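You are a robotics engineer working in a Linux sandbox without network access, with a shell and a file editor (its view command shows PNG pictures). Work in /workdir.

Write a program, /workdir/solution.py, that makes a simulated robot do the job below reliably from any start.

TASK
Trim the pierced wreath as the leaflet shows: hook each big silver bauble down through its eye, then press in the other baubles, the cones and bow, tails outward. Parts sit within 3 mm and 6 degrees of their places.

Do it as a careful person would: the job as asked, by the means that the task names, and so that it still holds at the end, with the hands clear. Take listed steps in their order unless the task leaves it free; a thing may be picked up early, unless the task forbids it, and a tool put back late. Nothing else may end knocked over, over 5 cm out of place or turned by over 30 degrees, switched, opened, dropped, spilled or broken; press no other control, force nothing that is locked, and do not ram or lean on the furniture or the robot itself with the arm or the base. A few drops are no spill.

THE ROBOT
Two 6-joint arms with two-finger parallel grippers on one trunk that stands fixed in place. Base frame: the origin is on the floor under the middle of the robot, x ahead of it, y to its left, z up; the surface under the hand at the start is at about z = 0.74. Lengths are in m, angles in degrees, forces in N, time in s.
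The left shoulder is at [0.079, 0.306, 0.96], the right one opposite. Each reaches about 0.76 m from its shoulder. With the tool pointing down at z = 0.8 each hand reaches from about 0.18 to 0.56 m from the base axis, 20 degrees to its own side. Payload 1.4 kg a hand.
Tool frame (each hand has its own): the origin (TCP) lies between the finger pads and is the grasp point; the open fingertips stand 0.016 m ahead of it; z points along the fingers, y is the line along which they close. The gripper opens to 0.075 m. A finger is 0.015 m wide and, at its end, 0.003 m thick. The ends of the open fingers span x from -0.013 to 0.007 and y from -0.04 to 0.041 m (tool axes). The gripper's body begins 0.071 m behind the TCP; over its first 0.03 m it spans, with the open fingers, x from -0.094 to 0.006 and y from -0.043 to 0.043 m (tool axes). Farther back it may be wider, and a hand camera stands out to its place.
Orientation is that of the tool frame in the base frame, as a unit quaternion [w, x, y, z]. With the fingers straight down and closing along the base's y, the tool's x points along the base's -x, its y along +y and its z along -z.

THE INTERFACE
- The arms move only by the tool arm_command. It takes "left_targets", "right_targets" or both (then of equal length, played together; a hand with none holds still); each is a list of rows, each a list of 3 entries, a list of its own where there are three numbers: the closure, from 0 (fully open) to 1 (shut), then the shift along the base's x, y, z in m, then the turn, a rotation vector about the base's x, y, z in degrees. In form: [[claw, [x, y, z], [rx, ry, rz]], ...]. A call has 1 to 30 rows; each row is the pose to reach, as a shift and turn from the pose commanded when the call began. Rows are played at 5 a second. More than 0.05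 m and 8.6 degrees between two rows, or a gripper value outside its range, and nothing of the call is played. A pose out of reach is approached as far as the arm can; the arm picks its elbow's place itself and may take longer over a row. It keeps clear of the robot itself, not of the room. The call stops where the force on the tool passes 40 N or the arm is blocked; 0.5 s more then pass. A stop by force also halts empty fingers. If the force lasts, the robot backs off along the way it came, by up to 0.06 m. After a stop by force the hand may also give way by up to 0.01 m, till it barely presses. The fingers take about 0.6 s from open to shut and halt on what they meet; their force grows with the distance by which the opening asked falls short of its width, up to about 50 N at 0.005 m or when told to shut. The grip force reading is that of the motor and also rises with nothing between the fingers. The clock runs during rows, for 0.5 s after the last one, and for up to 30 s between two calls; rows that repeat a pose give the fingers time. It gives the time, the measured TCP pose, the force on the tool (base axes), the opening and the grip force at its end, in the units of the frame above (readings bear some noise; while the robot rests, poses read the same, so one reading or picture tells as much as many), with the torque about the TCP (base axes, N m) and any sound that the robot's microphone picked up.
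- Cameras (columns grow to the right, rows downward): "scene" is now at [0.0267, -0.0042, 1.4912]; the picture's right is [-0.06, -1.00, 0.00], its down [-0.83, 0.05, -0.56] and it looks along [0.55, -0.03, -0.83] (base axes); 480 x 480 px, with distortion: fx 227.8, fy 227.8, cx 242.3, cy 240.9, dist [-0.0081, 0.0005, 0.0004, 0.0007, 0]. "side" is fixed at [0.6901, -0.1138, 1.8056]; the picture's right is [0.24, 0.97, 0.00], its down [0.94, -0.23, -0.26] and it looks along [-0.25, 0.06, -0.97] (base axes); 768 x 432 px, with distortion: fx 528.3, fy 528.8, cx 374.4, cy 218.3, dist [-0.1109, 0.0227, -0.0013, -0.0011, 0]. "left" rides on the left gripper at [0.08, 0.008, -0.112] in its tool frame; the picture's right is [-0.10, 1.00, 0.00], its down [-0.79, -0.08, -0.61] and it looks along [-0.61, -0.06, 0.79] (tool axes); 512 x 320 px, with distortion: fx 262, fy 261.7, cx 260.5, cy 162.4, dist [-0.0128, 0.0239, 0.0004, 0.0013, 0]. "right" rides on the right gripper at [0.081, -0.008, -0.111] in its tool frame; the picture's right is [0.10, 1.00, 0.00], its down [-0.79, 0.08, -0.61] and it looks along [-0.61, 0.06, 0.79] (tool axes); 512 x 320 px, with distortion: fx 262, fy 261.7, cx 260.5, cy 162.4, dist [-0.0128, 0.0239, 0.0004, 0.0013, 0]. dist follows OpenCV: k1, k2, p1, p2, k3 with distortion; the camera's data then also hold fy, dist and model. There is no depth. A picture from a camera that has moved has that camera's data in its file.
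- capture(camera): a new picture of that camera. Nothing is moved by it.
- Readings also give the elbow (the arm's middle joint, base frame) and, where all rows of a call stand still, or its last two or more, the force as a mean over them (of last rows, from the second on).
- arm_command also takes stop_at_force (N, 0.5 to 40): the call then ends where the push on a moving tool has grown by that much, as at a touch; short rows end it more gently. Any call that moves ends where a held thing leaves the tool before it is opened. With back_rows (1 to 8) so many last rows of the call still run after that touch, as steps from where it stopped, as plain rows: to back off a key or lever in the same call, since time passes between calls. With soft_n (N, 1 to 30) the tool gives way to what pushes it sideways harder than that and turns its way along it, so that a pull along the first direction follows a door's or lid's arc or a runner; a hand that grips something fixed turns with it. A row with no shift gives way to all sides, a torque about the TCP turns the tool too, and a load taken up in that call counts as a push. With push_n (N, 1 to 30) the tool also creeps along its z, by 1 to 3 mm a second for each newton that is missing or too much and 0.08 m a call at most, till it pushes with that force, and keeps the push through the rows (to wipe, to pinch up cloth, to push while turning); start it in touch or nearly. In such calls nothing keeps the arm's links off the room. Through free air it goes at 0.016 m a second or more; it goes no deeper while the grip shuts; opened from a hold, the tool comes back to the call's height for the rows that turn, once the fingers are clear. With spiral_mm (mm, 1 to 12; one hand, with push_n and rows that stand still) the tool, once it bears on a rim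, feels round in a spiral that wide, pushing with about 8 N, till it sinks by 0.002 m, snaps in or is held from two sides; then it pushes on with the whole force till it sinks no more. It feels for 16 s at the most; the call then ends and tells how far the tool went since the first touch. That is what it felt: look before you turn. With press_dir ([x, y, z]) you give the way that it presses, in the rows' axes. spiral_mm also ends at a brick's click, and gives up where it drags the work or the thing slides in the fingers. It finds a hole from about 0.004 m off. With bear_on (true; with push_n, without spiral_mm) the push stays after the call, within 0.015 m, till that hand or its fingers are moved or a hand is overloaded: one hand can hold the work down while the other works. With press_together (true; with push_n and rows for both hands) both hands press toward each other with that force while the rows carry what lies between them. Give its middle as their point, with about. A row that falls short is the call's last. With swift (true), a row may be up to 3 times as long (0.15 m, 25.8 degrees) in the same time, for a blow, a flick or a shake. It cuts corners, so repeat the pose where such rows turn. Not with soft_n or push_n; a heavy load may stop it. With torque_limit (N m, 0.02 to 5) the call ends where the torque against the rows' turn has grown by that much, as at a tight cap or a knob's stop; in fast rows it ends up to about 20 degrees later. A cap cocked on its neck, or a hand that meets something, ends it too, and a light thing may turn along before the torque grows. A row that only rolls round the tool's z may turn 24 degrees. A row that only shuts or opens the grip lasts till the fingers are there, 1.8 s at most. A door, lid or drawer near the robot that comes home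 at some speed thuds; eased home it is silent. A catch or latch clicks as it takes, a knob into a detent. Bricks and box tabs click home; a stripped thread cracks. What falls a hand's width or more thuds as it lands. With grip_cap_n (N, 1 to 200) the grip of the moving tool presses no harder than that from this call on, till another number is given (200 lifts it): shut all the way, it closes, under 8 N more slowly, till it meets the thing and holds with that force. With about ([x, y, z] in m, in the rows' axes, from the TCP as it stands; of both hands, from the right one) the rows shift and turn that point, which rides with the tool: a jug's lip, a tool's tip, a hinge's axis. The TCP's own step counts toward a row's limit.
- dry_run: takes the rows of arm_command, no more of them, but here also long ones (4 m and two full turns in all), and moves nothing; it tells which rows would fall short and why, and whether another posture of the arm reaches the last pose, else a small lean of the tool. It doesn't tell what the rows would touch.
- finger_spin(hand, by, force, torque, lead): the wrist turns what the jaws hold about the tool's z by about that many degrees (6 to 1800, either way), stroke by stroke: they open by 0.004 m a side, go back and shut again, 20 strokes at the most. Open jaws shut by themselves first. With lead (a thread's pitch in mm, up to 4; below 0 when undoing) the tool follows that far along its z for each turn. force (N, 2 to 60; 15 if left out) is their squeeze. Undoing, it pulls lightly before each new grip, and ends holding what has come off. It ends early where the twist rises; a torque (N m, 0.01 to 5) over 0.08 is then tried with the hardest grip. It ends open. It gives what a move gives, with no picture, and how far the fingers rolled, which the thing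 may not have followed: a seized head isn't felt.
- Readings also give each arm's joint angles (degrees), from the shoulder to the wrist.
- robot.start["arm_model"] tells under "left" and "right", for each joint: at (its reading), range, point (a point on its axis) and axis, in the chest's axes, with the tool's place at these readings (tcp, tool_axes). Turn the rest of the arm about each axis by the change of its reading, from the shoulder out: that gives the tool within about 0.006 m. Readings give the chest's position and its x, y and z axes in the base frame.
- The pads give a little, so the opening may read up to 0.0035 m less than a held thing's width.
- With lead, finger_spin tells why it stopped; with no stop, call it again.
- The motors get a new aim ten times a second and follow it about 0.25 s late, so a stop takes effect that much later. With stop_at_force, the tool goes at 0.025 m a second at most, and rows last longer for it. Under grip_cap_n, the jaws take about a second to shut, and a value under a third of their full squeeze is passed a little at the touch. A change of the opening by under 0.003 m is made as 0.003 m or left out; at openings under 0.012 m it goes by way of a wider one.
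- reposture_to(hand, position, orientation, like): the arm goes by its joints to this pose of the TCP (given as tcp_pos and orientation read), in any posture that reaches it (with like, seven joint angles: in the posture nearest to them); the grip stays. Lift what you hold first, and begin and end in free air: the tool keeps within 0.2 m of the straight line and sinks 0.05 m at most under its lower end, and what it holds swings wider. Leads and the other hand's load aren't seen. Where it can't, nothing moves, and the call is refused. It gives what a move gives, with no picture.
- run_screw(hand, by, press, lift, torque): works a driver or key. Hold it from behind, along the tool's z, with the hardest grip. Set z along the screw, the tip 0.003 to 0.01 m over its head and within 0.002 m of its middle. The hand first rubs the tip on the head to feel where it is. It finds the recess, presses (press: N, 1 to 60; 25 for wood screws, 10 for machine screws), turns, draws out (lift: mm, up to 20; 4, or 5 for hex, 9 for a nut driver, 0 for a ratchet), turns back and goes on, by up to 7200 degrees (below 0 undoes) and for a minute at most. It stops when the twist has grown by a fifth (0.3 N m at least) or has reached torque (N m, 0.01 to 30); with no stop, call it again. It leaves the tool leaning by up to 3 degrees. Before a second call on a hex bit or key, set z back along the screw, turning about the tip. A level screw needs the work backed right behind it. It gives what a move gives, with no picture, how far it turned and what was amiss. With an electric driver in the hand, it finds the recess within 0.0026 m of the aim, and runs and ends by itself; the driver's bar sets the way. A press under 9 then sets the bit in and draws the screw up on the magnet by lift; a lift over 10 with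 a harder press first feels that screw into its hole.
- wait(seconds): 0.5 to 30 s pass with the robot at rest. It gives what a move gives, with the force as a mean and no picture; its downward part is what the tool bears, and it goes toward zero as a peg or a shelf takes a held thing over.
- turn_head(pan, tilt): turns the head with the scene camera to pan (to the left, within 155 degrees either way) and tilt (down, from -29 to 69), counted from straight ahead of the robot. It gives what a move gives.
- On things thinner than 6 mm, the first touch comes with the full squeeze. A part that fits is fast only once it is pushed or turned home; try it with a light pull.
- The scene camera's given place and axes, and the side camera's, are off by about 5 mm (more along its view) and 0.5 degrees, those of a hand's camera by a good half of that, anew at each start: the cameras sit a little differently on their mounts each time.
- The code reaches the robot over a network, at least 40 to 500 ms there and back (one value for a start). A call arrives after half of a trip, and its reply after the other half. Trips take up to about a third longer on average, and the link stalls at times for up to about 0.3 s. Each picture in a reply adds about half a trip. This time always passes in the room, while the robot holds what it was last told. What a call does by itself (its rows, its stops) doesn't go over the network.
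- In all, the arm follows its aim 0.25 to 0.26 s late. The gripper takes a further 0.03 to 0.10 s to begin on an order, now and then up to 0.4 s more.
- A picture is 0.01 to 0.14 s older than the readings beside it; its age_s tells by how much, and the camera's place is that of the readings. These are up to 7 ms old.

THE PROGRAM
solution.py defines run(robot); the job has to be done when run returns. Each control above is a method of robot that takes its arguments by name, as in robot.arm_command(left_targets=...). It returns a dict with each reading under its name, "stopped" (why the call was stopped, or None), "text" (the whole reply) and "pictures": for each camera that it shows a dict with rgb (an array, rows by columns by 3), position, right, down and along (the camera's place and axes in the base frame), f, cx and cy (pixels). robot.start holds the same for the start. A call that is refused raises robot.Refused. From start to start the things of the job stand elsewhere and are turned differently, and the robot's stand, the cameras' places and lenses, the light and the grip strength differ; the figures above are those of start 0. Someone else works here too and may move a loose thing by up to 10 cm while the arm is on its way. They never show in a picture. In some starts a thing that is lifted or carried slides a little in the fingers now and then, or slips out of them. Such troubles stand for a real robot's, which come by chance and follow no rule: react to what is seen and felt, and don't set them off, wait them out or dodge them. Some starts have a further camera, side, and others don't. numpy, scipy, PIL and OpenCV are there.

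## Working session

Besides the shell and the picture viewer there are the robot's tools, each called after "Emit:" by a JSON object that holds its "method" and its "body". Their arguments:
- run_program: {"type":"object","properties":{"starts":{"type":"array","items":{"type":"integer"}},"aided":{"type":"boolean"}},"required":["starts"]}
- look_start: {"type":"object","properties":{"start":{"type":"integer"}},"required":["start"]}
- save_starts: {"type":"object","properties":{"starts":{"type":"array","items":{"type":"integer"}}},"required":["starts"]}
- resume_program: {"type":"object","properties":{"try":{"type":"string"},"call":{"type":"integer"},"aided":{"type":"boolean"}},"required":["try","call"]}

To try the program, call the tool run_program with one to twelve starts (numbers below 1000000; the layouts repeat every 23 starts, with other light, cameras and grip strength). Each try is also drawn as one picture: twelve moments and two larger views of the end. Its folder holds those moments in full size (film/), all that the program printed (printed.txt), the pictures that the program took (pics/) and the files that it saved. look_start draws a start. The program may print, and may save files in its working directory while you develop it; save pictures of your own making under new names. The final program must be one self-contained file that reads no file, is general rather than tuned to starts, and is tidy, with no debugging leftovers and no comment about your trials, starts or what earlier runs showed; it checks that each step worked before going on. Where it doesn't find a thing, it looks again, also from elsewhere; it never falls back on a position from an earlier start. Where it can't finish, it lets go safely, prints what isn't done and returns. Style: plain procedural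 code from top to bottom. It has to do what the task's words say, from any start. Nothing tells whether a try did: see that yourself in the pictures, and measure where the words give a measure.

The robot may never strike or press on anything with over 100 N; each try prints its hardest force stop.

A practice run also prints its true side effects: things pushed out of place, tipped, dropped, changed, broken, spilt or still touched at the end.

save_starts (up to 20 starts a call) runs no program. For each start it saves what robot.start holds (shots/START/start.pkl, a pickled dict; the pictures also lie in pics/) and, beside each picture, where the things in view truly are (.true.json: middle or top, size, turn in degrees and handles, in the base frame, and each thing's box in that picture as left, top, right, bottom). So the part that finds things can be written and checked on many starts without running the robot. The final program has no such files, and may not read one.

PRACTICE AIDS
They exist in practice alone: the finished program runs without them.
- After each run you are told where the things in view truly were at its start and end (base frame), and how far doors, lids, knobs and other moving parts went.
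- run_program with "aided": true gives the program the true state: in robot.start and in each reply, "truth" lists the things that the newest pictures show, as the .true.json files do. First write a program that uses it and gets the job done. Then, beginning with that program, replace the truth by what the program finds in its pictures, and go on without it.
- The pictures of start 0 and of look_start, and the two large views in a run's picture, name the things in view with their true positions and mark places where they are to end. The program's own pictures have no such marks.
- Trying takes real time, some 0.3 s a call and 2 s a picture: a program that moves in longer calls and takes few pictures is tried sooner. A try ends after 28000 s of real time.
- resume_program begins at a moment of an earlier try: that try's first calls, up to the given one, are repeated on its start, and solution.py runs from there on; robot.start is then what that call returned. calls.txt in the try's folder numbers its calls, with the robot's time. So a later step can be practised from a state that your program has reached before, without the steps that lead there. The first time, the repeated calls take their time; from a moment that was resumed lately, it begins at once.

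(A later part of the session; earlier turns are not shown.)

```bash
cd /workdir && cat src/g_hands.py src/j_job.py
```

```text
# ---------------------------------------------------------------- fine moves

# Joints stick and then slip, the elbow by several millimetres, so near the work it is kept still.
JOINT_SETS = np.array(list(itertools.product((False, True), repeat=6)))[1:]
SLIP = np.array([0.06, 0.15, 0.4, 0.14, 0.17, 0.12])
SHOULDER, ELBOW = np.eye(6)[1], np.eye(6)[2]
PINCH = np.array([0, 0, 0.01])


def way_up(T):
    """Straight up from a pose, or slanting forward where the trunk hangs over it."""
    return unit(UP + np.multiply.outer(between(T[..., 0, 3], 0.23, 0.19), [0.7, 0, 0]))


def way_out(T):
    """The steepest direction in which the open fingers at the tool pose T can leave what lies between them."""
    return unit(way_up(T) - T[..., :3, 1] * (T[..., :3, 1] * way_up(T)).sum(-1, keepdims=True))


def creep(arm, waypoints):
    """Pass through close joint waypoints. Moving joints are led by their friction, which is learnt on the spot;
    the aims of the others are put in the middle of it, so that they do not slip."""
    goal = waypoints[-1]
    moving = np.abs(goal - arm.q) > 0.03 * DEG
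    way = (np.sign(goal - arm.q) * moving).astype(int)
    goal, joints = goal + 0.8 * (way - arm.lean) * moving * UNLOADED * BACKLASH, np.arange(6)
    lead = friction_lag(arm, goal, way * [1.1, 1.15, 1, 1, 0.9, 0.9]) + arm.leads[way, joints]
    aims = [arm.aim]
    for q in [*waypoints[:-1], goal]:
        aims += ramp(arm, aims[-1], np.where(moving, q, arm.q) + lead, 0.4)
    play(arm, aims[1:] + aims[-1:] * 3)
    arm.way = way
    arm.leads[way, joints] += np.clip(0.8 * (goal - arm.q), -0.3 * DEG, 0.5 * DEG) * moving


def miss_at(arm, goal, point):
    """The step from the tool to the pose goal, taken at a point that is given in the tool frame."""
    return difference(goal @ pose(point), tool_of(arm) @ pose(point))


def leverage(arm, q, point):
    """How a point of the tool moves and turns with each joint."""
    return jacobian(arm, q, carry(true_tool(arm, q), point[None])[0])


def steer(arm, goal, point, across=0.6 * MM, along=2 * MM):
    """Bring a point of the tool finely to a pose, moving only the joints that are worth it.
    It may miss by so much across and along the arc on which the shoulder moves it."""
    arc = unit(leverage(arm, arm.q, point)[:3, 1])
    weights = np.eye(6) * 2 / DEG
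    weights[:3, :3] = 2 * (np.eye(3) / across + np.outer(arc, arc) * (1 / along - 1 / across))
    for _ in range(10):
        miss = weights @ miss_at(arm, goal, point)
        if norm(miss[:3]) < 2 and norm(miss[3:]) < 3.5:
            return True
        A = weights @ leverage(arm, arm.q, point) * DEG
        parts = A * JOINT_SETS[:, None, :]
        steps = np.linalg.solve(np.swapaxes(parts, 1, 2) @ parts + 2 * np.eye(6), (miss @ parts)[..., None])[..., 0]
        costs = ((steps @ A.T - miss) ** 2).sum(1) + 2 * (steps ** 2).sum(1) + JOINT_SETS @ (SLIP ** 2 * (A ** 2).sum(0))
        creep(arm, [arm.q + steps[costs.argmin()] * DEG])
    return False


def elbow_still(arm, q, goal, point):
    """Joint angles near q, with the same elbow, that put a point of the tool where the pose goal has it."""
    weights = np.repeat([1 / (0.3 * MM), 1 / DEG], 3)
    for _ in range(4):
        miss = difference(goal @ pose(point), true_tool(arm, q, arm.lean) @ pose(point)) * weights
        q = q + np.linalg.lstsq(leverage(arm, q, point) * weights[:, None] * (1 - ELBOW), miss, rcond=None)[0]
    return q, norm(miss)


def glide(arm, goal, point=PINCH, step=0.005):
    """Move a point of the tool on a straight line to a pose nearby, with the elbow still if that will do."""
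    start = tool_of(arm) @ pose(point)
    change = difference(goal @ pose(point), start)
    count = int(max(norm(change[:3]) / step, norm(change[3:]) * 0.1 / step)) + 1
    poses = nudged(start, np.linspace(0, 1, count + 1)[:, None] * change) @ pose(-point)
    if elbow_still(arm, arm.q, goal, point)[1] < 1.6:
        line = np.array([elbow_still(arm, arm.q, T, point)[0] for T in poses])
    else:
        line = joints_for(arm, poses, arm.lean)
    if joint_room(line).min() < -DEG:
        raise Trouble(f"the {arm.name} arm cannot go straight on")
    creep(arm, line[1:] - line[0] + arm.q)


def short_of(arm, goal, point, shift):
    """The pose, off the pose goal by a shift, from which the tool gets there with the elbow still."""
    q, turned = elbow_still(arm, joints_for(arm, goal, arm.lean), shifted(goal, shift), point)
    return true_tool(arm, q, arm.lean) if turned < 4 and joint_room(q) > 0 else shifted(goal, shift)


def on_arc(arm, goal, point, rise):
    """The pose, higher than the pose goal by rise, from which the shoulder alone lowers the tool there."""
    q = joints_for(arm, goal, arm.lean)
    return true_tool(arm, q + SHOULDER * rise / leverage(arm, q, point)[2, 1], arm.lean)


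def sink(arm, goal, point):
    """Lower the tool by the shoulder alone, gently, to the height of the pose goal; gives how far it stays above."""
    for _ in range(3):
        above = -miss_at(arm, goal, point)[2]
        if above > 0.4 * MM:
            creep(arm, [arm.q - SHOULDER * above / leverage(arm, arm.q, point)[2, 1]])
    return -miss_at(arm, goal, point)[2]


def bear(arm, force, point):
    """Press with a force at a point of the tool, by aiming as far beyond as the soft joints need."""
    give = leverage(arm, arm.q, point)[:3].T @ force / STIFFNESS
    arm.way, arm.leads = np.zeros(6), np.minimum(np.abs(arm.leads), 0.3 * DEG) * np.sign(arm.leads)
    aim = np.clip(arm.q + give + friction_lag(arm, arm.q, np.clip(give / DEG, -1, 1)), *LIMITS)
    aims = ramp(arm, arm.aim, aim, 0.3)
    play(arm, aims + aims[-1:] * 3)


def relax(arm):
    """Take all force off the tool."""
    bear(arm, np.zeros(3), np.zeros(3))


# ---------------------------------------------------------------- the job

def set_up():
    """Calibrate the arms and find everything on the table."""
    start_arms()
    for attempts_left in range(3, -1, -1):
        try:
            for arm in world.arms.values():
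                park(arm)
            find_leaflet(glance_at_wreath())
            calibrate()
            break
        except Trouble as trouble:
            print(trouble)
            if not attempts_left:
                raise
    search_table(world.arms.values())


def stands_in(part, place):
    """Whether a part stands in the hole of a place, at whatever depth."""
    mouth = carry(world.wreath, polar(HOLE_CIRCLE, PLACES[place][1] * DEG)[None])
    if part.kind == "silver":
        return norm(part.pose[:3, 3] - goals(place)[0, :3, 3]) < 4 * MM
    along = carry(inverse(part.pose), mouth)[0] - part.shape.marks[0]
    return part.pose[2, 2] > np.cos(25 * DEG) and norm(along[:2]) < 4 * MM and along[2] > MM


def choose_part(place):
    """The part to go on with for a place: the one in hand, else the nearest that has not given trouble."""
    kind, goal = PLACES[place][0], goals(place)[0]
    if missing(kind) and not any(part.kind == kind and part.place is None and part.failures < 4 for part in world.parts):
        search_table(world.arms.values())
    loose = [part for part in world.parts if part.kind == kind and part.place is None]
    if not loose:
        raise Trouble(f"no {kind} part is to be found")
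    return min(loose, key=lambda part: (part.holder is None, part.failures // 4, part is not world.current,
                                        norm(part.pose[:3, 3] - goal[:3, 3])))


def advance(place):
    """Take the next step toward filling a place."""
    part = world.current = choose_part(place)
    near = False
    if part.holder and has_slipped(part):
        set_down(part)
    if not part.holder:
        if not examine(part):
            forget(part)
            find_parts(part.views)
            raise Trouble(f"the {part.kind} part is not where it was")
        off = difference(part.pose, nearest_goal(part, place))
        near = stands_in(part, place) and norm(off[3:]) < 40 * DEG
        print("  off", off * np.repeat([1e3, 1 / DEG], 3), stands_in(part, place))  #D
        dev_mark("seen", part, part.pose)  #D
        if near and part.kind == "silver" and norm(off[3:]) < 3 * DEG:
            part.place = place
            return
        if near and part.kind != "silver" and abs(off[5]) < 4 * DEG:
            return poke(part, place)
        check_neighbours(part)
    leg = plan(part, place)
    if leg is None:
        if part.holder:
            set_down(part)
        raise Trouble(f"there is no way to bring the {part.kind} part to its place")
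    if not part.holder:
        correction = take(part, leg)
        if near and leg.home:
            return turn_home(part, leg, place, correction)
        lift(part)
    put(part, leg, place)


def is_filled(place):
    return any(part.place == place for part in world.parts)


def fill(place):
    """Work on a place till its part is home, as long as there is hope."""
    for _ in range(14):
        if is_filled(place):
            return
        print("STEP place", place, "n", world.robot.n, "t %.0f" % world.robot.clock)  #D
        try:
            try:
                advance(place)
            except WreathLost as trouble:
                print(trouble)
                find_wreath_again()
        except Trouble as trouble:
            print(trouble)
            if world.current:
                world.current.failures += 1
        dev_checkpoint()  #D
    free_hands()


def free_hands():
    for part in world.parts:
        if part.holder:
            set_down(part)


def do_job():
    for place in range(len(PLACES)):
        fill(place)
    for arm in world.arms.values():
        park(arm)
```

```bash
cd /workdir && cat src/h_plan.py
```

```text
# ---------------------------------------------------------------- planning grips

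TIP, TIP_HALF = 16 * MM, 7.2 * MM
PLAY, RELEASE = 4.5 * MM, 2 * MM
APPROACH = 0.045
# How high each part's origin lies over the wreath's top when it is home, and how it lies on the table.
SEATS = {"silver": [0, 0, 22.2], "hook": [9, 0, 15.3], "red": [0, 0, 20.3], "gold": [0, 0, 20.3], "cone": [0, 0, 15.5],
         "bow": [8, 0, 10]}
LYING = {"silver": [], "hook": [turn(0, 90 * DEG), turn(0, -90 * DEG)], "red": [turn(1, 58 * DEG)],
         "gold": [turn(1, 58 * DEG)], "cone": [turn(1, 90 * DEG)], "bow": [turn(1, 26 * DEG)]}
HOOK_HEADING = 120 * DEG
# Heights over its seat at which a part may be let go, to be pressed home afterwards, and what that costs.
LIFTS = {"hook": [(7 * MM, 0.3), (13 * MM, 0.6)], "cone": [(9 * MM, 0.5)]}
# Where the fingertips press on each part, and how far apart, in mm.
POKES = {"hook": ([-1, 0, 6.15], 0), "cone": ([0, 0, 22.5], 9), "red": ([0, 0, 18.7], 16), "gold": ([0, 0, 19.3], 16),
         "bow": ([-8, 0, 7], 0)}


def seat(kind, angle, spin):
    """The pose of a part that is home in the place at an angle of the wreath, turned by spin."""
    return world.wreath @ pose(polar(HOLE_CIRCLE, angle * DEG)) @ turn(2, spin) @ pose(np.array(SEATS[kind]) * MM)


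def goals(place):
    """The poses in which a part may end in its place."""
    kind, angle = PLACES[place]
    if kind == "silver":
        spins = heading(polar(1, PLACES[place + 3][1] * DEG) - polar(1, angle * DEG))
    else:
        spins = {"hook": HOOK_HEADING, "bow": angle * DEG}.get(kind, np.arange(24) * 15 * DEG)
    return seat(kind, angle, np.atleast_1d(spins))


def nearest_goal(part, place, any_heading=False):
    """The pose at home that is nearest to a part's."""
    spun = any_heading or part.kind in ("red", "gold", "cone")
    R = world.wreath[:3, :3].T @ part.pose[:3, :3]
    return seat(part.kind, PLACES[place][1], np.arctan2(R[1, 0] - R[0, 1], R[0, 0] + R[1, 1])) if spun else goals(place)[0]


def pinches(frames, width, depth, up=None, cost=0.0):
    """Grips that close along the y axes of frames, with the fingertips reaching by depth past their origins."""
    count = len(frames)
    G = frames @ turn(1, random.uniform(-np.pi, np.pi, count)) @ turn(2, np.pi * random.integers(2, size=count))
    rise = np.tile(-UP, (count, 1)) if up is None else np.array(up) @ G[:, :3, :3]
    rise = rise * -np.sign(rise[:, 2:])
    along = -TIP_HALF * np.clip(rise[:, 0] / 0.42, -1, 1)
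    height = random.uniform(*depth, count) * MM - along * rise[:, 0] - TIP_HALF * np.abs(rise[:, 0])
    height -= (width / 2 + PLAY + 3 * MM) * np.abs(rise[:, 1])
    G = G @ pose(-(np.c_[along, np.zeros(count), np.full(count, TIP)] + rise * height[:, None]))
    return G, np.full(count, width), np.full(count, cost)


def at(count, centre, spins, other=None):
    """Upright frames at a point of a part, or between two, in mm, turned by angles from a range in degrees."""
    centres = random.uniform(centre, centre if other is None else other, (count, 3))
    return pose(centres * MM) @ turn(2, random.uniform(*spins, count) * DEG)


def sample_grips(shape):
    """Many tool poses in a part's frame at which it can be pinched, their widths and costs."""
    any_way, along, across, flat, count = (-180, 180), (0, 0), (90, 90), [0, 1, 0], 10000
    if shape.radius:
        sets = [pinches(pose(np.zeros(3), Rotation.random(5 * count, random).as_matrix()), 2 * shape.radius, (6, 11))]
    elif shape.kind == "cone":
        sets = [pinches(at(4 * count, [0, 0, 0], any_way), 0.0265, (6, 10)),
                pinches(at(count, [0, 0, -25], any_way), 0.0042, (3, 4), cost=0.5)]
    elif shape.kind == "hook":
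        sets = [pinches(at(count, [0, 0, -6], across), 0.0194, (3.6, 3.6), flat),
                pinches(at(count, [0, 0, 0], along, [4, 0, 2]), 0.0079, (4, 6)),
                pinches(at(count, [-2, 0, 0], along, [2, 0, 0]) @ turn(0, 90 * DEG), 0.0123, (0.5, 3), flat, 0.7),
                pinches(at(count, [-9, 0, -32], (55, 125), [-9, 0, -24]), 0.0014, (3.6, 3.6), flat, 1)]
    else:
        sets = [pinches(at(count, [-8, 0, 0], across), 0.0195, (2, 4), UP)]
    return (np.concatenate(column) for column in zip(*sets))


def useful_grips(part, goal):
    """Grips at which the fingers meet only what they are to hold, many of which suit where the part is or belongs.
    The bow may first be pinched askew; it then squares itself to the fingers."""
    poses, widths, costs = sample_grips(part.shape)
    askew = random.uniform(-15, 15, len(poses)) * (part.kind == "bow") * random.integers(2, size=len(poses))
    firsts = poses @ pose(TIP * UP) @ turn(0, askew * DEG) @ pose(-TIP * UP + np.abs(askew[:, None]) * UP * -0.07 * MM)
    chosen = [random.permutation(len(poses))[:2000]]
    for rest, G in ((part.pose, firsts), (goal, poses)):
        chosen.append(random.permutation(reachable(part, rest[None], G)[2])[:500])
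    g = np.unique(np.concatenate(chosen))
    for G, gap, room in ((poses, 0, -1.5 * MM), (firsts, 2 * PLAY, 0)):
        hand = placed(G[g], hand_spheres(widths[g] + gap))
        distance = distance_to_spheres(hand[..., :3].reshape(-1, 3), part.shape.spheres).reshape(len(g), -1)
        g = g[(distance - hand[..., 3]).min(1) > room]
    return Record(poses=poses[g], firsts=firsts[g], widths=widths[g], costs=costs[g] + np.abs(askew[g]) / 12)


def support(points):
    """The height of the board or the table under each point, and how far the point is within that top's edge."""
    corners = np.array(list(itertools.product((-1, 1), (-1, 1), (0,))))
    things = [carry(world.boxes[name][0], corners * world.boxes[name][1]) for name in BOARDS]
    things += [part.pose[:3, 3] for part in world.parts if not part.holder]
    things.append(carry(world.wreath, polar(0.16, np.arange(12) * 30 * DEG)))
    hull = cv2.convexHull(np.vstack(things)[:, :2].astype(np.float32))
    heights = np.full(len(points), TABLE)
    within = np.array([cv2.pointPolygonTest(hull, (float(x), float(y)), True) for x, y in points[:, :2]])
    for name in BOARDS:
        local = carry(inverse(world.boxes[name][0]), points)[:, :2]
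        inside = (BOARDS[name][1] - np.abs(local)).min(1)
        hollow = norm(local[:, None] - DIMPLES).min(1) - BORES["silver"] if name == "left" else 1
        heights[inside > 0], within[inside > 0] = BOARD_TOP, np.minimum(inside, hollow)[inside > 0]
    return heights, within


def stations(part):
    """Poses in which a part can be set down to be taken anew: in a free place of the wreath, or lying."""
    kind, shape = part.kind, part.shape
    taken = np.array([other.pose[:3, 3] for other in world.parts if other is not part]).reshape(-1, 3)
    hosts = {"silver": ["silver"], "hook": ["cone", "bow"]}.get(kind, [])
    poses = [seat(kind, angle, (np.arange(24) + random.uniform()) * 15 * DEG) for host, angle in PLACES if host in hosts
             and (norm(taken - carry(world.wreath, polar(HOLE_CIRCLE, angle * DEG)[None])) > 0.03).all()]
    if kind == "silver" and not part.holder:
        poses.append(pose(part.pose[:3, 3]) @ turn(2, np.arange(24) * 15 * DEG))
    lyings = LYING[kind]
    if kind in ("red", "gold") and part.pose[2, 2] < 0:
        lyings = lyings + [turn(1, np.arccos(part.pose[2, 2]) - 45 * DEG)]
    for lying in lyings:
        count = 6000
        spins = turn(2, random.uniform(-np.pi, np.pi, count) * (kind in ("red", "gold", "cone")))
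        T = turn(2, random.uniform(-np.pi, np.pi, count)) @ lying @ spins
        T[:, :2, 3] = world.wreath[:2, 3] + random.uniform([-0.25, -0.48], [0.2, 0.4], (count, 2))
        heights, within = support(T[:, :3, 3])
        ends = support(carry(T, shape.marks[:1])[:, 0])
        T[:, 2, 3] = heights - (carry(lying, shape.spheres[:, :3])[:, 2] - shape.spheres[:, 3]).min()
        T = T[(within > 0.004 + shape.core * (heights > TABLE)) & (ends[0] == heights) & (ends[1] > 0)]
        poses.append(T[room_of(placed(shifted(T, 0.015 * UP), shape.spheres), part, 0.02) > 0.0145][:400 // len(lyings)])
    return np.concatenate(poses + [np.zeros((0, 4, 4))])


def room_of(spheres, part, far):
    """How far each set of spheres keeps from everything but the table and the given part, up to about far."""
    distance = distance_to_room(spheres[..., :3].reshape(-1, 3), part_spheres(part), far + spheres[..., 3].max(initial=0))
    return (distance.reshape(spheres.shape[:-1]) - spheres[..., 3]).min(-1)


def strain(q):
    """The cost of working at the joint angles q: endless at the joints' limits."""
    room = joint_room(q)
    return np.where(room > 2 * DEG, np.maximum(1 - room / (14 * DEG), 0) ** 2, np.inf)


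def hand_room(hand, part, fingers, low):
    """How much room sets of the hand's spheres have; fingertips that reach low down may touch what the part lies on."""
    tips, body = hand[:, fingers] + np.multiply.outer(low, [0, 0, 0.006, 0])[:, None], hand[:, ~fingers] + [0, 0, 0, 0.004]
    return np.min([np.minimum((spheres[..., 2] - spheres[..., 3]).min(1) - TABLE, room_of(spheres, part, 0.006))
                   for spheres in (tips, body)], 0)


def lies_low(part, rests):
    return (part.kind == "hook") & (np.abs(rests[..., 2, 1]) > 0.9)


def crowding(arm, part, rests, grips, widths, play):
    """The further cost of grips for what the hand comes near, there and on its way in and out."""
    T, room, effort = rests @ grips, np.full(len(grips), 0.006), np.zeros(len(grips))
    for out, up in ((0, 0), (0.008, 0), (APPROACH, 0), (0.018, 0), (0.03, 0), (0, 0.02), (0, 0.045)):
        live = np.flatnonzero((room > 0.5 * MM) & np.isfinite(effort))
        if not len(live):
            break
        poses = shifted(T[live], up * way_up(T[live]) + out * way_out(T[live]))
        effort[live] = np.maximum(effort[live], strain(joints_for(arm, poses)))
        hand = placed(poses, hand_spheres(widths[live] + 2 * play[live] * (not up)))
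        room[live] = np.minimum(room[live], hand_room(hand, part, hand_spheres(0)[:, 2] > -0.04, lies_low(part, rests[live])))
        if out:
            own = placed(inverse(rests[live]), hand)
            distance = distance_to_spheres(own[..., :3].reshape(-1, 3), part.shape.spheres).reshape(len(live), -1)
            room[live] *= (distance - own[..., 3]).min(1) > -0.5 * MM
    return np.where(room > 0.5 * MM, 2 * (1 - room / 0.006) ** 2 + 0.5 * effort, np.inf)


HAND_CORNERS = np.vstack([BODY_POINTS[[0, 4, 25, 29, -2, -1]], np.array([[-96, 20, -51, 3], [-96, -20, -51, 3],
                                                                         [-30, 0, -10, 0]]) * MM])


def reachable(part, rests, grips):
    """The arms, rests and grips that go together by a quick check, and the cost of each such set."""
    corners = placed(grips, HAND_CORNERS)
    heights = np.einsum("ri,gci->rgc", rests[:, 2, :3], corners[..., :3]) + rests[:, 2, 3, None, None] - corners[..., 3]
    r, g = np.nonzero((heights.min(2) > TABLE) & (rests[:, 2, :3] @ grips[:, :3, 2].T < -0.4))
    tools = rests[r] @ grips[g]
    costs = np.array([strain(backward(arm, tools) - arm.errors[:6]) for arm in world.arms.values()])
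    some = np.flatnonzero(np.isfinite(costs).any(0))
    room = hand_room(placed(tools[some], HAND_CORNERS), part, HAND_CORNERS[:, 2] > -0.04, lies_low(part, rests[r[some]]))
    costs[:, some[room < 0.5 * MM]] = np.inf
    a, e = np.nonzero(np.isfinite(costs))
    return a, r[e], g[e], costs[a, e] + 1 + 0.6 * (1 + tools[e, 2, 2]) + random.uniform(0, 0.05, len(e))


def plan(part, ends):
    """The cheapest chain of grips and resting poses that takes a part to one of the poses ends.

    Resting poses and grips are the nodes of a graph; an edge joins them where an arm can take or put the part so.
    Only the edges of the most promising chains are checked for room. Gives the first grip and where it leads.
    """
    arms, grips = list(world.arms.values()), useful_grips(part, ends[0])
    rests, size = np.concatenate([ends, stations(part), part.pose[None]]), len(grips.poses)
    if part.holder:
        grips.poses[0], grips.widths[0] = inverse(part.in_hand), part.width
    puts, (a, r, g, costs) = reachable(part, rests[:-1], grips.poses), reachable(part, rests[-1:], grips.firsts)
    sets = [(*puts, 0.0), (*(column[puts[1] >= len(ends)] for column in puts), -1.0), (a, r + len(rests) - 1, g + size, costs, -1.0)]
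    for lift, toll in LIFTS.get(part.kind, ()):
        upright = np.flatnonzero(rests[:-1, 2, 2] > 0.9)
        a, r, g, costs = reachable(part, shifted(rests[upright], lift * UP), grips.poses)
        sets.append((a, upright[r], g, costs + toll * (1 + (upright[r] < len(ends))), lift))
    a, r, k, costs, lifts = (np.concatenate(column) for column in zip(*(np.broadcast_arrays(*edges) for edges in sets)))
    poses, g = np.concatenate([grips.poses, grips.firsts]), k % size
    costs, nodes, count = costs + grips.costs[g], len(rests) + a * size + g, len(rests) + 2 * size
    start = len(rests) + (part.holder is arms[1]) * size if part.holder else len(rests) - 1
    tails, heads = np.where(lifts < 0, r, nodes), np.where(lifts < 0, nodes, r)
    checked, outer = np.zeros(len(costs), bool), (tails == start) | (heads < len(ends))
    for rounds in range(150):
        behind, ahead = distances(tails, heads, costs, count, [start]), distances(heads, tails, costs, count, range(len(ends)))
        through = behind[tails] + costs + ahead[heads]
        if ahead[start] > 100:
            break
        best = np.flatnonzero(through < ahead[start] + 1e-6)
        if checked[best].all():
            first = best[tails[best] == start][0]
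            e = first if part.holder else best[tails[best] == heads[first]][0]
            print("  plan cost %.2f" % ahead[start], "rounds", rounds, "edges", len(costs), "legs", [("LR"[a[j]], round(grips.widths[g[j]] * 1e3), round(np.arccos(-(rests[r[j]] @ poses[k[j]])[2, 2]) / DEG), round(max(lifts[j] * 1e3, -1)), round(float(costs[j]), 1)) for j in best[np.argsort(behind[tails[best]])]])  #D
            return Record(arm=arms[a[e]], grip=poses[k[first]], squared=poses[k[e]], width=grips.widths[g[e]],
                          rest=rests[r[e]], lift=lifts[e], home=r[e] < len(ends), first_cost=costs[first])
        batch = np.argsort(np.where(checked, np.inf, through - 0.7 * outer - 100 * (through < ahead[start] + 1e-6)))[:120]
        for i, arm in enumerate(arms):
            if len(own := batch[(a[batch] == i) & ~checked[batch]]):
                costs[own] += crowding(arm, part, shifted(rests[r[own]], np.maximum(lifts[own, None], 0) * UP),
                                       poses[k[own]], grips.widths[g[own]], np.where(lifts[own] < 0, PLAY, RELEASE))
        checked[batch] = True
    print("  no plan", rounds, "at start", np.isfinite(costs[tails == start]).sum(), (tails == start).sum(), "at goal", np.isfinite(costs[heads < len(ends)]).sum(), (heads < len(ends)).sum(), "grips", len(grips.poses), "edges", len(costs))  #D
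    return None


def plan_poke(part, rest):
    """The best way to press on the top of a part with the fingertips, down to a rest."""
    top, gap = POKES[part.kind]
    pokes, widths, _ = pinches(at(3000, top, (-180, 180)), gap * MM, (0, 0), UP)
    arms, (a, _, g, costs) = list(world.arms.values()), reachable(part, rest[None], pokes)
    costs += 3 * (1 + pokes[g, 2, 2])
    for i, arm in enumerate(arms):
        own = a == i
        costs[own] += crowding(arm, part, rest[None][0 * g[own]], pokes[g[own]], widths[g[own]], 0 * g[own])
    if not np.isfinite(costs).any():
        raise Trouble(f"there is no room to press on the {part.kind} part")
    return Record(arm=arms[a[costs.argmin()]], grip=pokes[g[costs.argmin()]], width=gap * MM)


def ease(part, shifts):
    """How easy a part is to grip once it is shifted: near an arm, with room around it and safely on the table."""
    centres = part.pose[:3, 3] + shifts
    far = np.min([norm((centres - arm.shoulder)[:, :2]) for arm in world.arms.values()], 0)
    room = sum(np.minimum(room_of(placed(pose(centres), np.array([sphere])), part, 0.05), 0.05)
               for sphere in ([0, 0, 0.005, 0], [0, 0, 0.08, 0.01]))
    return room - 2 * np.maximum(far - 0.48, 0) + np.minimum(support(centres)[1], 0) * 0.3


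def plan_stroke(part):
    """A stroke of the fingertips that pushes or draws a lying part to where it is easier to grip."""
    own, centre, count = placed(part.pose, part.shape.spheres), part.pose[:3, 3], 30000
    shifts = polar(np.array([[0.02], [0.035], [0.055], [0.08]]), np.arange(36) * 10 * DEG).reshape(-1, 3)
    passing = shifted(part.pose, np.linspace(0, shifts, 9))
    room = room_of(placed(passing.reshape(-1, 4, 4), part.shape.spheres), part, 0.01).reshape(9, -1)
    gains = (ease(part, shifts) - ease(part, 0 * shifts)) * (room.min(0) > np.minimum(room[0], 0.003) - MM)
    if gains.max() < 0.004:
        raise Trouble(f"there is no better spot for the {part.kind} part")
    s = random.choice(np.flatnonzero(gains > 0.25 * gains.max()), count)
    ways, gap = unit(shifts[s]), 0.013 * (part.kind in ("red", "gold"))
    T = (turn(2, random.uniform(-np.pi, np.pi, count)) @ turn(1, np.pi - random.uniform(0, 68, count) * DEG)
         @ turn(2, random.uniform(-np.pi, np.pi, count)))
    tips = hand_spheres(gap)[hand_spheres(0)[:, 2] > -0.025]
    ground, top = (own[:, 2] - own[:, 3]).min(), (own[:, 2] + own[:, 3]).max()
    heights = ground + (top - ground) * random.uniform(0.1, 0.7, count) * (part.kind != "hook")
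    lowest = carry(T, tips[tips[:, 2] == TIP, :3])
    T[:, :3, 3] = np.c_[centre[:2] - lowest[..., :2].mean(1), heights - lowest[..., 2].min(1)]
    best = (-np.inf, None)
    for arm in world.arms.values():
        k = np.flatnonzero(np.isfinite(strain(joints_for(arm, shifted(T, -0.012 * ways)))))[:2500]
        k = k[hand_room(placed(T[k], HAND_CORNERS), part, HAND_CORNERS[:, 2] > -0.04, k < 0) > 0][:600]
        if not len(k):
            continue
        offsets = (own[:, :3] - carry(T[k], tips[:, :3])[:, :, None]).reshape(len(k), -1, 3)
        radii, along = (tips[:, 3:] + own[:, 3] + MM).ravel(), (offsets * ways[k, None]).sum(-1)
        chord = np.sqrt(np.maximum(radii ** 2 - (offsets ** 2).sum(-1) + along ** 2, 0))
        meets = np.where(chord > 0, along - chord, 1)
        square = ((chord / radii) * (meets < meets.min(1, keepdims=True) + 2 * MM)).max(1)
        starts = shifted(T[k], ways[k] * (meets.min(1, keepdims=True) - 3 * MM))
        costs = np.zeros(len(k))
        for share in (0, 0.33, 0.67, 1):
            rests = shifted(part.pose, shifts[s[k]] * share)
            costs = np.maximum(costs, crowding(arm, part, rests, inverse(part.pose) @ starts, np.full(len(k), gap), 0 * k))
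        merits = np.where(square > 0.45, 3 * gains[s[k]] / gains.max() + 2 * square - costs - 12 * norm(shifts[s[k]]), -np.inf)
        i = merits.argmax()
        if merits[i] > best[0]:
            best = merits[i], Record(arm=arm, grip=inverse(part.pose) @ starts[i], width=gap, shift=shifts[s[k[i]]])
            print("  stroke", arm.name, "merit %.2f square %.2f cost %.2f tilt %.0f" % (merits[i], square[i], costs[i], np.arccos(-starts[i, 2, 2]) / DEG), shifts[s[k[i]]] * 1e3, (starts[i, :3, 3] + TIP * starts[i, :3, 2] - centre) * 1e3, np.isfinite(merits).sum())  #D
    if best[1] is None:
        raise Trouble(f"there is no way to move the {part.kind} part")
    return best[1]


def distances(tails, heads, costs, count, sources):
    """The cost of the cheapest way from the sources to each node of a graph, in eight steps at most."""
    distance = np.full(count, np.inf)
    distance[list(sources)] = 0
    for _ in range(8):
        np.minimum.at(distance, heads, distance[tails] + costs)
    return distance
```

```bash
cd /workdir && cat src/i_carry.py
```

```text
# ---------------------------------------------------------------- taking and putting

GRIP_FORCE = 35
GIVE = {"hook": 2 * MM}


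def approach(part, leg, gap):
    """Bring the open hand over a part and see from there just where it is; gives the correction to the wreath's frame."""
    arm, goal = leg.arm, part.pose @ leg.grip
    hover = joints_for(arm, shifted(goal, APPROACH * way_out(goal)))
    make_way(arm, hover)
    set_fingers(arm, gap)
    travel(arm, hover)
    view = look(arm)
    correction = register(view) if is_on_wreath(part.pose) else np.eye(4)
    fit = fit_part(part, [view], part.pose, spring([1.2 * MM, 1.2 * MM, 0.4 * MM], 0.7 * DEG), (6, 4, 3, 2))
    print("  before the grip", difference(fit.pose, part.pose) * np.repeat([1e3, 1 / DEG], 3), fit.met, fit.expected)  #D
    if fit.met.sum() < 0.35 * fit.expected.sum():
        raise Trouble(f"the {part.kind} part has moved")
    part.pose = settled(part.shape, fit.pose)
    return correction


def take(part, leg):
    """Grip a part as planned; gives the correction from the arm's frame to the wreath's."""
    arm, correction = leg.arm, approach(part, leg, leg.width + 2 * PLAY)
    T = inverse(correction) @ part.pose
    goal = T @ leg.grip
    ready = short_of(arm, goal, PINCH, 0.022 * way_out(goal))
    glide(arm, ready, PINCH, 0.008)
    steer(arm, ready, PINCH, 1.5 * MM, 5 * MM)
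    low = (placed(goal, hand_spheres(leg.width))[:, 2].min() - support(part.pose[None, :3, 3])[0][0]) < 2 * MM
    near = on_arc(arm, goal, PINCH, 2.5 * MM) if low else goal
    glide(arm, near)
    steer(arm, near, PINCH, MM, 2 * MM)
    if low:
        sink(arm, goal, PINCH)
        bear(arm, -2.5 * UP, PINCH)
        relax(arm)
    dev_show(arm, "at grip %s" % (miss_at(arm, goal, PINCH) * np.repeat([1e3, 1 / DEG], 3)))  #D
    set_fingers(arm, 0, grip_cap_n=GRIP_FORCE)
    off = difference(inverse(tool_of(arm)) @ T, inverse(leg.grip))
    part.holder, part.width, part.gap, part.place, part.pressed = arm, leg.width, arm.gap, None, False
    part.in_hand = nudged(inverse(leg.grip), off * [1, 0, not low, 0, 1, 0])
    dev_show(arm, "closed on %.1f" % (leg.width * 1e3))  #D
    if not part.width - GIVE.get(part.kind, 0.005) < arm.gap < part.width + 0.003:
        let_go(part)
        raise Trouble(f"the {part.kind} part was not gripped as planned")
    return correction


def has_slipped(part):
    """Whether the fingers have closed further on a held part: it may then hang in them any way, or be gone."""
    return abs(part.holder.gap - part.gap) > 0.001 + 0.05 * part.gap


def check_grip(part):
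    if has_slipped(part):
        raise Trouble(f"the {part.kind} part has slipped in the fingers")


def set_upright(part):
    """Right a gripped part that leans in a hole: if it were pulled so, it would jam and take the hole along."""
    arm = part.holder
    pivot = carry(part.in_hand, part.shape.marks[:1] + 0.01 * UP)[0]
    lean = np.cross((tool_of(arm) @ part.in_hand)[:3, 2], UP)
    if norm(lean) > 1.5 * DEG:
        goal = nudged(tool_of(arm) @ pose(pivot), np.r_[MM * UP, lean]) @ pose(-pivot)
        glide(arm, goal, pivot)
        steer(arm, goal, pivot, MM, 3 * MM)


def lift(part):
    """Lift a gripped part; if it slips, or the wreath comes along with it, put it back."""
    arm, standing = part.holder, part.kind != "silver" and part.pose[2, 2] > np.cos(15 * DEG)
    start, tip = tool_of(arm), carry(part.in_hand, part.shape.marks[:1])[0] if standing else PINCH
    try:
        if standing:
            set_upright(part)
        upright = tool_of(arm)
        if standing and (depth := depth_of(part, part.pose)):
            glide(arm, shifted(upright, (depth + 0.004) * UP), tip, 0.003)
            register(look(arm))
        glide(arm, shifted(upright, 0.04 * way_up(upright)), tip, 0.004 if standing else 0.007)
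        check_grip(part)
    except Trouble:
        glide(arm, shifted(start, 0.002 * UP), tip)
        let_go(part)
        raise


def clear_of_hand(arm, eyes, points):
    """Whether the line of sight from each eye through each point passes the arm's gripper with a margin."""
    frame = inverse(tool_of(arm))
    eyes, points = carry(frame, eyes)[:, None], carry(frame, points)
    clear = np.ones((len(eyes), len(points)), bool)
    for piece in gripper_pieces(arm.gap) + BODY_PIECES:
        faces = np.unique(ConvexHull(piece).equations.round(5), axis=0)
        slope = (points - eyes) @ faces[:, :3].T + 1e-12
        meets = (2.5 * MM - faces[:, 3] - eyes @ faces[:, :3].T) / slope
        clear &= np.where(slope < 0, meets, 0).max(-1) > np.where(slope > 0, meets, np.inf).min(-1)
    return clear


def plain_behind(eyes, points):
    """Whether each point shows against something else than the small balls along the wreath's rims."""
    sight = points - eyes[:, None]
    ground = points + sight * (WREATH_TOP - 0.003 - points[:, 2:]) / sight[..., 2:]
    aside = np.abs(norm(ground[..., :2] - world.wreath[:2, 3]) - HOLE_CIRCLE)
    return (aside < 0.023) | (aside > 0.06)


def watch(part, fit):
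    """A picture of a held part's stem, leg or eye from the other hand, across the way in which its fit is doubtful."""
    holder, arm = part.holder, other_arm(part.holder)
    marks = carry(tool_of(holder) @ part.in_hand, np.linspace(part.shape.marks[0], part.shape.root, 6))
    q, cameras = standpoints(arm, marks[2], 0.14, 0.42, 72 * DEG)
    eyes, earlier = cameras[:, :3, 3], unit(np.array([view.pose[:3, 3] for view in part.views]) - marks[2])
    sights, doubtful = unit(eyes - marks[2]), np.r_[np.linalg.eigh(tip_doubt(part, fit))[1][:, 1], 0]
    across = np.cross(doubtful, unit(marks[0] - marks[-1])) if part.kind != "silver" else UP
    shown = clear_of_hand(holder, eyes, marks) * (0.7 + 0.3 * plain_behind(eyes, marks))
    merit = (5 * np.abs(sights @ across) + 4 * np.minimum(norm(sights[:, None] - earlier).min(1), 0.5)
             - norm(eyes - marks[2]) / 0.07)
    best = safe_ones(arm, q, merit + 10 * shown.mean(1), 80)
    body = part.shape.spheres[part.shape.spheres[:, 3] > 0.01]
    covers = np.vstack([placed(tool_of(holder) @ part.in_hand, body)] + part_spheres())
    shown = [(shown[i] * in_sight(eyes[i], marks, covers)).mean() for i in best]
    return look_from_best(arm, q[best], merit[best] + 10 * np.array(shown))


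def fit_in_hand(part, views, tool, angles):
    """The best fit of a held part, which may have slid in the fingers or turned about the line between them."""
    R, free = np.kron(np.eye(2), tool[:3, :3]), 8 * DEG if part.kind in ("red", "gold") else 2 * DEG
    stiffness = R @ spring([1.5 * MM, 0.4 * MM * views[0].slack, 1.5 * MM], [free, 5 * DEG, free]) @ R.T
    fits, merits = [], []
    for angle in angles:
        turned = pose(PINCH) @ turn(1, angle * DEG) @ pose(-PINCH)
        fits.append(fit := fit_part(part, views, tool @ turned @ part.in_hand, stiffness))
        merits.append(merit_of(part.shape, fit) - abs(angle) / 5)
        if is_certain(part, fit) and angle == 0:
            break
    return fits[np.argmax(merits)]


def tip_doubt(part, fit):
    """The covariance of where a fit has the part's tip, as seen from above."""
    lever = np.c_[np.eye(3), np.cross(np.eye(3), fit.pose[:3, :3] @ part.shape.marks[0]).T][:2]
    return lever @ fit.covariance @ lever.T


def is_certain(part, fit):
    """Whether a fit has clearly met the part's stem, leg or eye, from sides enough to tell where its tip is."""
    telling = part.shape.importance == 1
    shares = [edges.met[telling[edges.pieces]].sum() / (telling[edges.pieces].sum() + 3) for edges in fit.matches]
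    return sum(share > 0.5 for share in shares) >= 2 and np.linalg.eigvalsh(tip_doubt(part, fit))[1] < (1.1 * MM) ** 2


def measure_in_hand(part, on_wreath):
    """See from both hands how a part sits in the fingers; gives the correction from the arm's frame to the wreath's."""
    arm = part.holder
    part.views = [look(arm)]
    correction = register(part.views[0]) if on_wreath else np.eye(4)
    tool = correction @ tool_of(arm)
    fit = fit_in_hand(part, part.views, tool, [0])
    for _ in range(3 if on_wreath else 1):
        try:
            part.views.append(view := watch(part, fit))
        except Trouble as trouble:
            print(trouble)
            continue
        view.slack = 2
        if on_wreath:
            register(view)
        fit = fit_in_hand(part, part.views, tool, [0, 9, -9, 18, -18, 30, -30, 44, -44])
        print("  in hand", difference(inverse(tool) @ fit.pose, part.in_hand) * np.repeat([1e3, 1 / DEG], 3), fit.met, fit.expected, np.array([e.met[part.shape.importance[e.pieces] == 1].sum() for e in fit.matches]), "doubt", np.linalg.eigvalsh(tip_doubt(part, fit)) ** .5 * 1e3, dev_truth(part))  #D
        if is_certain(part, fit):
            break
    dev_mark("hand", part, fit.pose, tool)  #D
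    if on_wreath and not world.wreath_sure and not any(view.registered for view in part.views):
        raise WreathLost("the wreath is not made out")
    if share_met(fit) < 0.3:
        part.gap = OPENING
        raise Trouble(f"the {part.kind} part is not seen in the fingers")
    part.in_hand = inverse(tool) @ fit.pose
    return correction


def depth_of(part, rest):
    """How far a part at rest reaches into the wreath."""
    spheres = placed(rest, part.shape.spheres)
    return max(WREATH_TOP - (spheres[:, 2] - spheres[:, 3]).min(), 0) * is_on_wreath(rest)


def spun_to_suit(part, rest):
    """A resting pose of a round part, spun about its axis so that the hand turns least."""
    if part.kind in ("red", "gold", "cone"):
        R = rest[:3, :3].T @ (tool_of(part.holder) @ part.in_hand)[:3, :3]
        return rest @ turn(2, np.arctan2(R[1, 0] - R[0, 1], R[0, 0] + R[1, 1]))
    return rest


def lower(part, rest, correction):
    """Bring a held part down to its rest; tells whether it went in."""
    arm, depth = part.holder, depth_of(part, rest)
    goal = inverse(correction) @ rest @ inverse(part.in_hand)
    tip = carry(part.in_hand, part.shape.marks[:1] * (part.kind != "silver"))[0]
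    loose = part.kind == "silver" or not depth
    mouth = goal if loose else shifted(goal, (depth - MM) * UP)
    above = on_arc(arm, mouth, tip, 4.5 * MM)
    ready = short_of(arm, above, tip, 0.008 * UP)
    glide(arm, ready, tip)
    steer(arm, ready, tip, 1.5 * MM, 4 * MM)
    glide(arm, above, tip)
    steer(arm, above, tip)
    dev_show(arm, "above %s" % (miss_at(arm, above, tip) * np.repeat([1e3, 1 / DEG], 3)))  #D
    stays = sink(arm, shifted(mouth, -3 * MM * UP * (not loose)), tip)
    dev_show(arm, "sunk %s stays %.1f" % (miss_at(arm, mouth, tip) * np.repeat([1e3, 1 / DEG], 3), stays * 1e3))  #D
    if loose:
        bear(arm, -3 * UP * (depth > 0), tip)
        dev_show(arm, "bears %s" % (miss_at(arm, goal, tip) * np.repeat([1e3, 1 / DEG], 3)))  #D
        return -miss_at(arm, goal, tip)[2] < 3 * MM
    for force in (2, 4, 7):
        if stays < 1.5 * MM:
            glide(arm, shifted(tool_of(arm), miss_at(arm, goal, tip)[2] * UP), tip, 0.003)
        bear(arm, -force * UP, tip)
        dev_show(arm, "bears %.1f %s" % (force, miss_at(arm, goal, tip) * np.repeat([1e3, 1 / DEG], 3)))  #D
        stays = -miss_at(arm, mouth, tip)[2] + 3 * MM
        if -miss_at(arm, goal, tip)[2] < 0.45 * depth:
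            return True
    return False


def press(part, arm, point):
    """Press down harder and harder till something snaps home."""
    for force in (8, 14, 20, 26, 32):
        if "snap" not in world.heard:
            bear(arm, -force * UP, point)
            dev_show(arm, "press %d" % force)  #D
    relax(arm)
    part.pressed = True
    return "snap" in world.heard


def let_go(part):
    arm = part.holder
    relax(arm)
    part.pose, part.holder = tool_of(arm) @ part.in_hand, None
    set_fingers(arm, max(arm.gap + 0.002, part.width) + 2 * RELEASE)
    start = tool_of(arm)
    glide(arm, short_of(arm, start, PINCH, 0.022 * way_out(start)))
    glide(arm, shifted(start, APPROACH * way_out(start)), PINCH, 0.008)


def put(part, leg, place):
    """Carry a held part to its next rest and leave it there."""
    arm = part.holder
    for _ in range(4):
        depth = depth_of(part, leg.rest)
        hover = joints_for(arm, shifted(leg.rest, (depth + 0.016) * UP) @ inverse(part.in_hand))
        make_way(arm, hover)
        travel(arm, hover)
        check_grip(part)
        correction = measure_in_hand(part, depth > 0)
        leg.rest = spun_to_suit(part, leg.rest)
        if norm(difference(inverse(correction) @ leg.rest, tool_of(arm) @ part.in_hand)[3:]) < 5 * DEG:
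            break
        leg = plan(part, place) or leg
    world.heard = ""
    if not lower(part, shifted(leg.rest, leg.lift * UP), correction):
        relax(arm)
        glide(arm, shifted(tool_of(arm), 0.016 * UP))
        raise Trouble(f"the {part.kind} part does not go in")
    if leg.home and not leg.lift and part.kind != "silver":
        press(part, arm, carry(part.in_hand, part.shape.marks[:1])[0])
    if leg.home and "snap" in world.heard:
        part.place = place
    print("  left at", difference(correction @ tool_of(arm) @ part.in_hand, leg.rest) * np.repeat([1e3, 1 / DEG], 3))  #D
    let_go(part)
    part.pose = shifted(leg.rest, leg.lift * UP * (leg.home and part.place is None))


def turn_home(part, leg, place, correction):
    """Turn a gripped part that already stands in its place till it is as it should be, and press it home."""
    arm, pivot = part.holder, carry(part.in_hand, part.shape.marks[:1] * [1, 1, 0.5] * (part.kind != "silver"))[0]
    goal = inverse(correction) @ spun_to_suit(part, leg.rest) @ inverse(part.in_hand)
    level = shifted(goal, (MM - miss_at(arm, goal, pivot)[2]) * UP)
    world.heard = ""
    glide(arm, level, pivot)
    steer(arm, level, pivot, MM, 3 * MM)
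    dev_show(arm, "turned %s" % (miss_at(arm, goal, pivot) * np.repeat([1e3, 1 / DEG], 3)))  #D
    bear(arm, -3 * UP, pivot)
    if part.kind != "silver" and press(part, arm, pivot):
        part.place = place
    let_go(part)
    part.pose = leg.rest


def set_down(part):
    """Leave a held part on a free spot of the table, however it is held."""
    arm, count = part.holder, 3000
    T = turn(2, random.uniform(-np.pi, np.pi, count)) @ tool_of(arm)
    T[:, :2, 3] = world.wreath[:2, 3] + random.uniform([-0.2, -0.4], [0.15, 0.3], (count, 2))
    spheres = placed(T, np.vstack([hand_spheres(arm.gap + 0.008), load_spheres(arm)]))
    drop = (spheres[..., 2] - spheres[..., 3]).min(1) - TABLE - 0.003
    T[:, 2, 3], spheres[..., 2] = T[:, 2, 3] - drop, spheres[..., 2] - drop[:, None]
    heights, within = support((T @ part.in_hand)[:, :3, 3])
    hover = joints_for(arm, shifted(T, APPROACH * UP))
    merit = np.minimum(room_of(spheres, part, 0.02), within / 3) - (heights > TABLE)
    best = np.argmax(merit - strain(joints_for(arm, T)) / 100 - strain(hover) / 100)
    make_way(arm, hover[best])
    travel(arm, hover[best])
    glide(arm, T[best])
    let_go(part)


def poke(part, place):
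    """Press a part that stands in its place home with the fingertips."""
    rest = nearest_goal(part, place, True)
    leg = plan_poke(part, rest)
    arm, correction = leg.arm, approach(part, leg, leg.width)
    T = inverse(correction) @ part.pose
    point = carry(inverse(leg.grip), np.array([POKES[part.kind][0]]) * MM)[0]
    goal = pose(carry(T @ leg.grip, point[None])[0], (rest @ leg.grip)[:3, :3]) @ pose(-point)
    near = on_arc(arm, goal, point, 3.5 * MM)
    ready = short_of(arm, near, point, 0.012 * UP)
    glide(arm, ready, point, 0.008)
    steer(arm, ready, point, 1.5 * MM, 4 * MM)
    glide(arm, near, point)
    steer(arm, near, point, MM, 2 * MM)
    world.heard = ""
    dev_show(arm, "poke from %s" % (miss_at(arm, goal, point) * np.repeat([1e3, 1 / DEG], 3)))  #D
    sink(arm, goal, point)
    bear(arm, -3 * UP, point)
    if press(part, arm, point):
        part.place, part.pose = place, rest
    glide(arm, shifted(tool_of(arm), 0.015 * UP))
    glide(arm, shifted(goal, APPROACH * UP), PINCH, 0.008)
```

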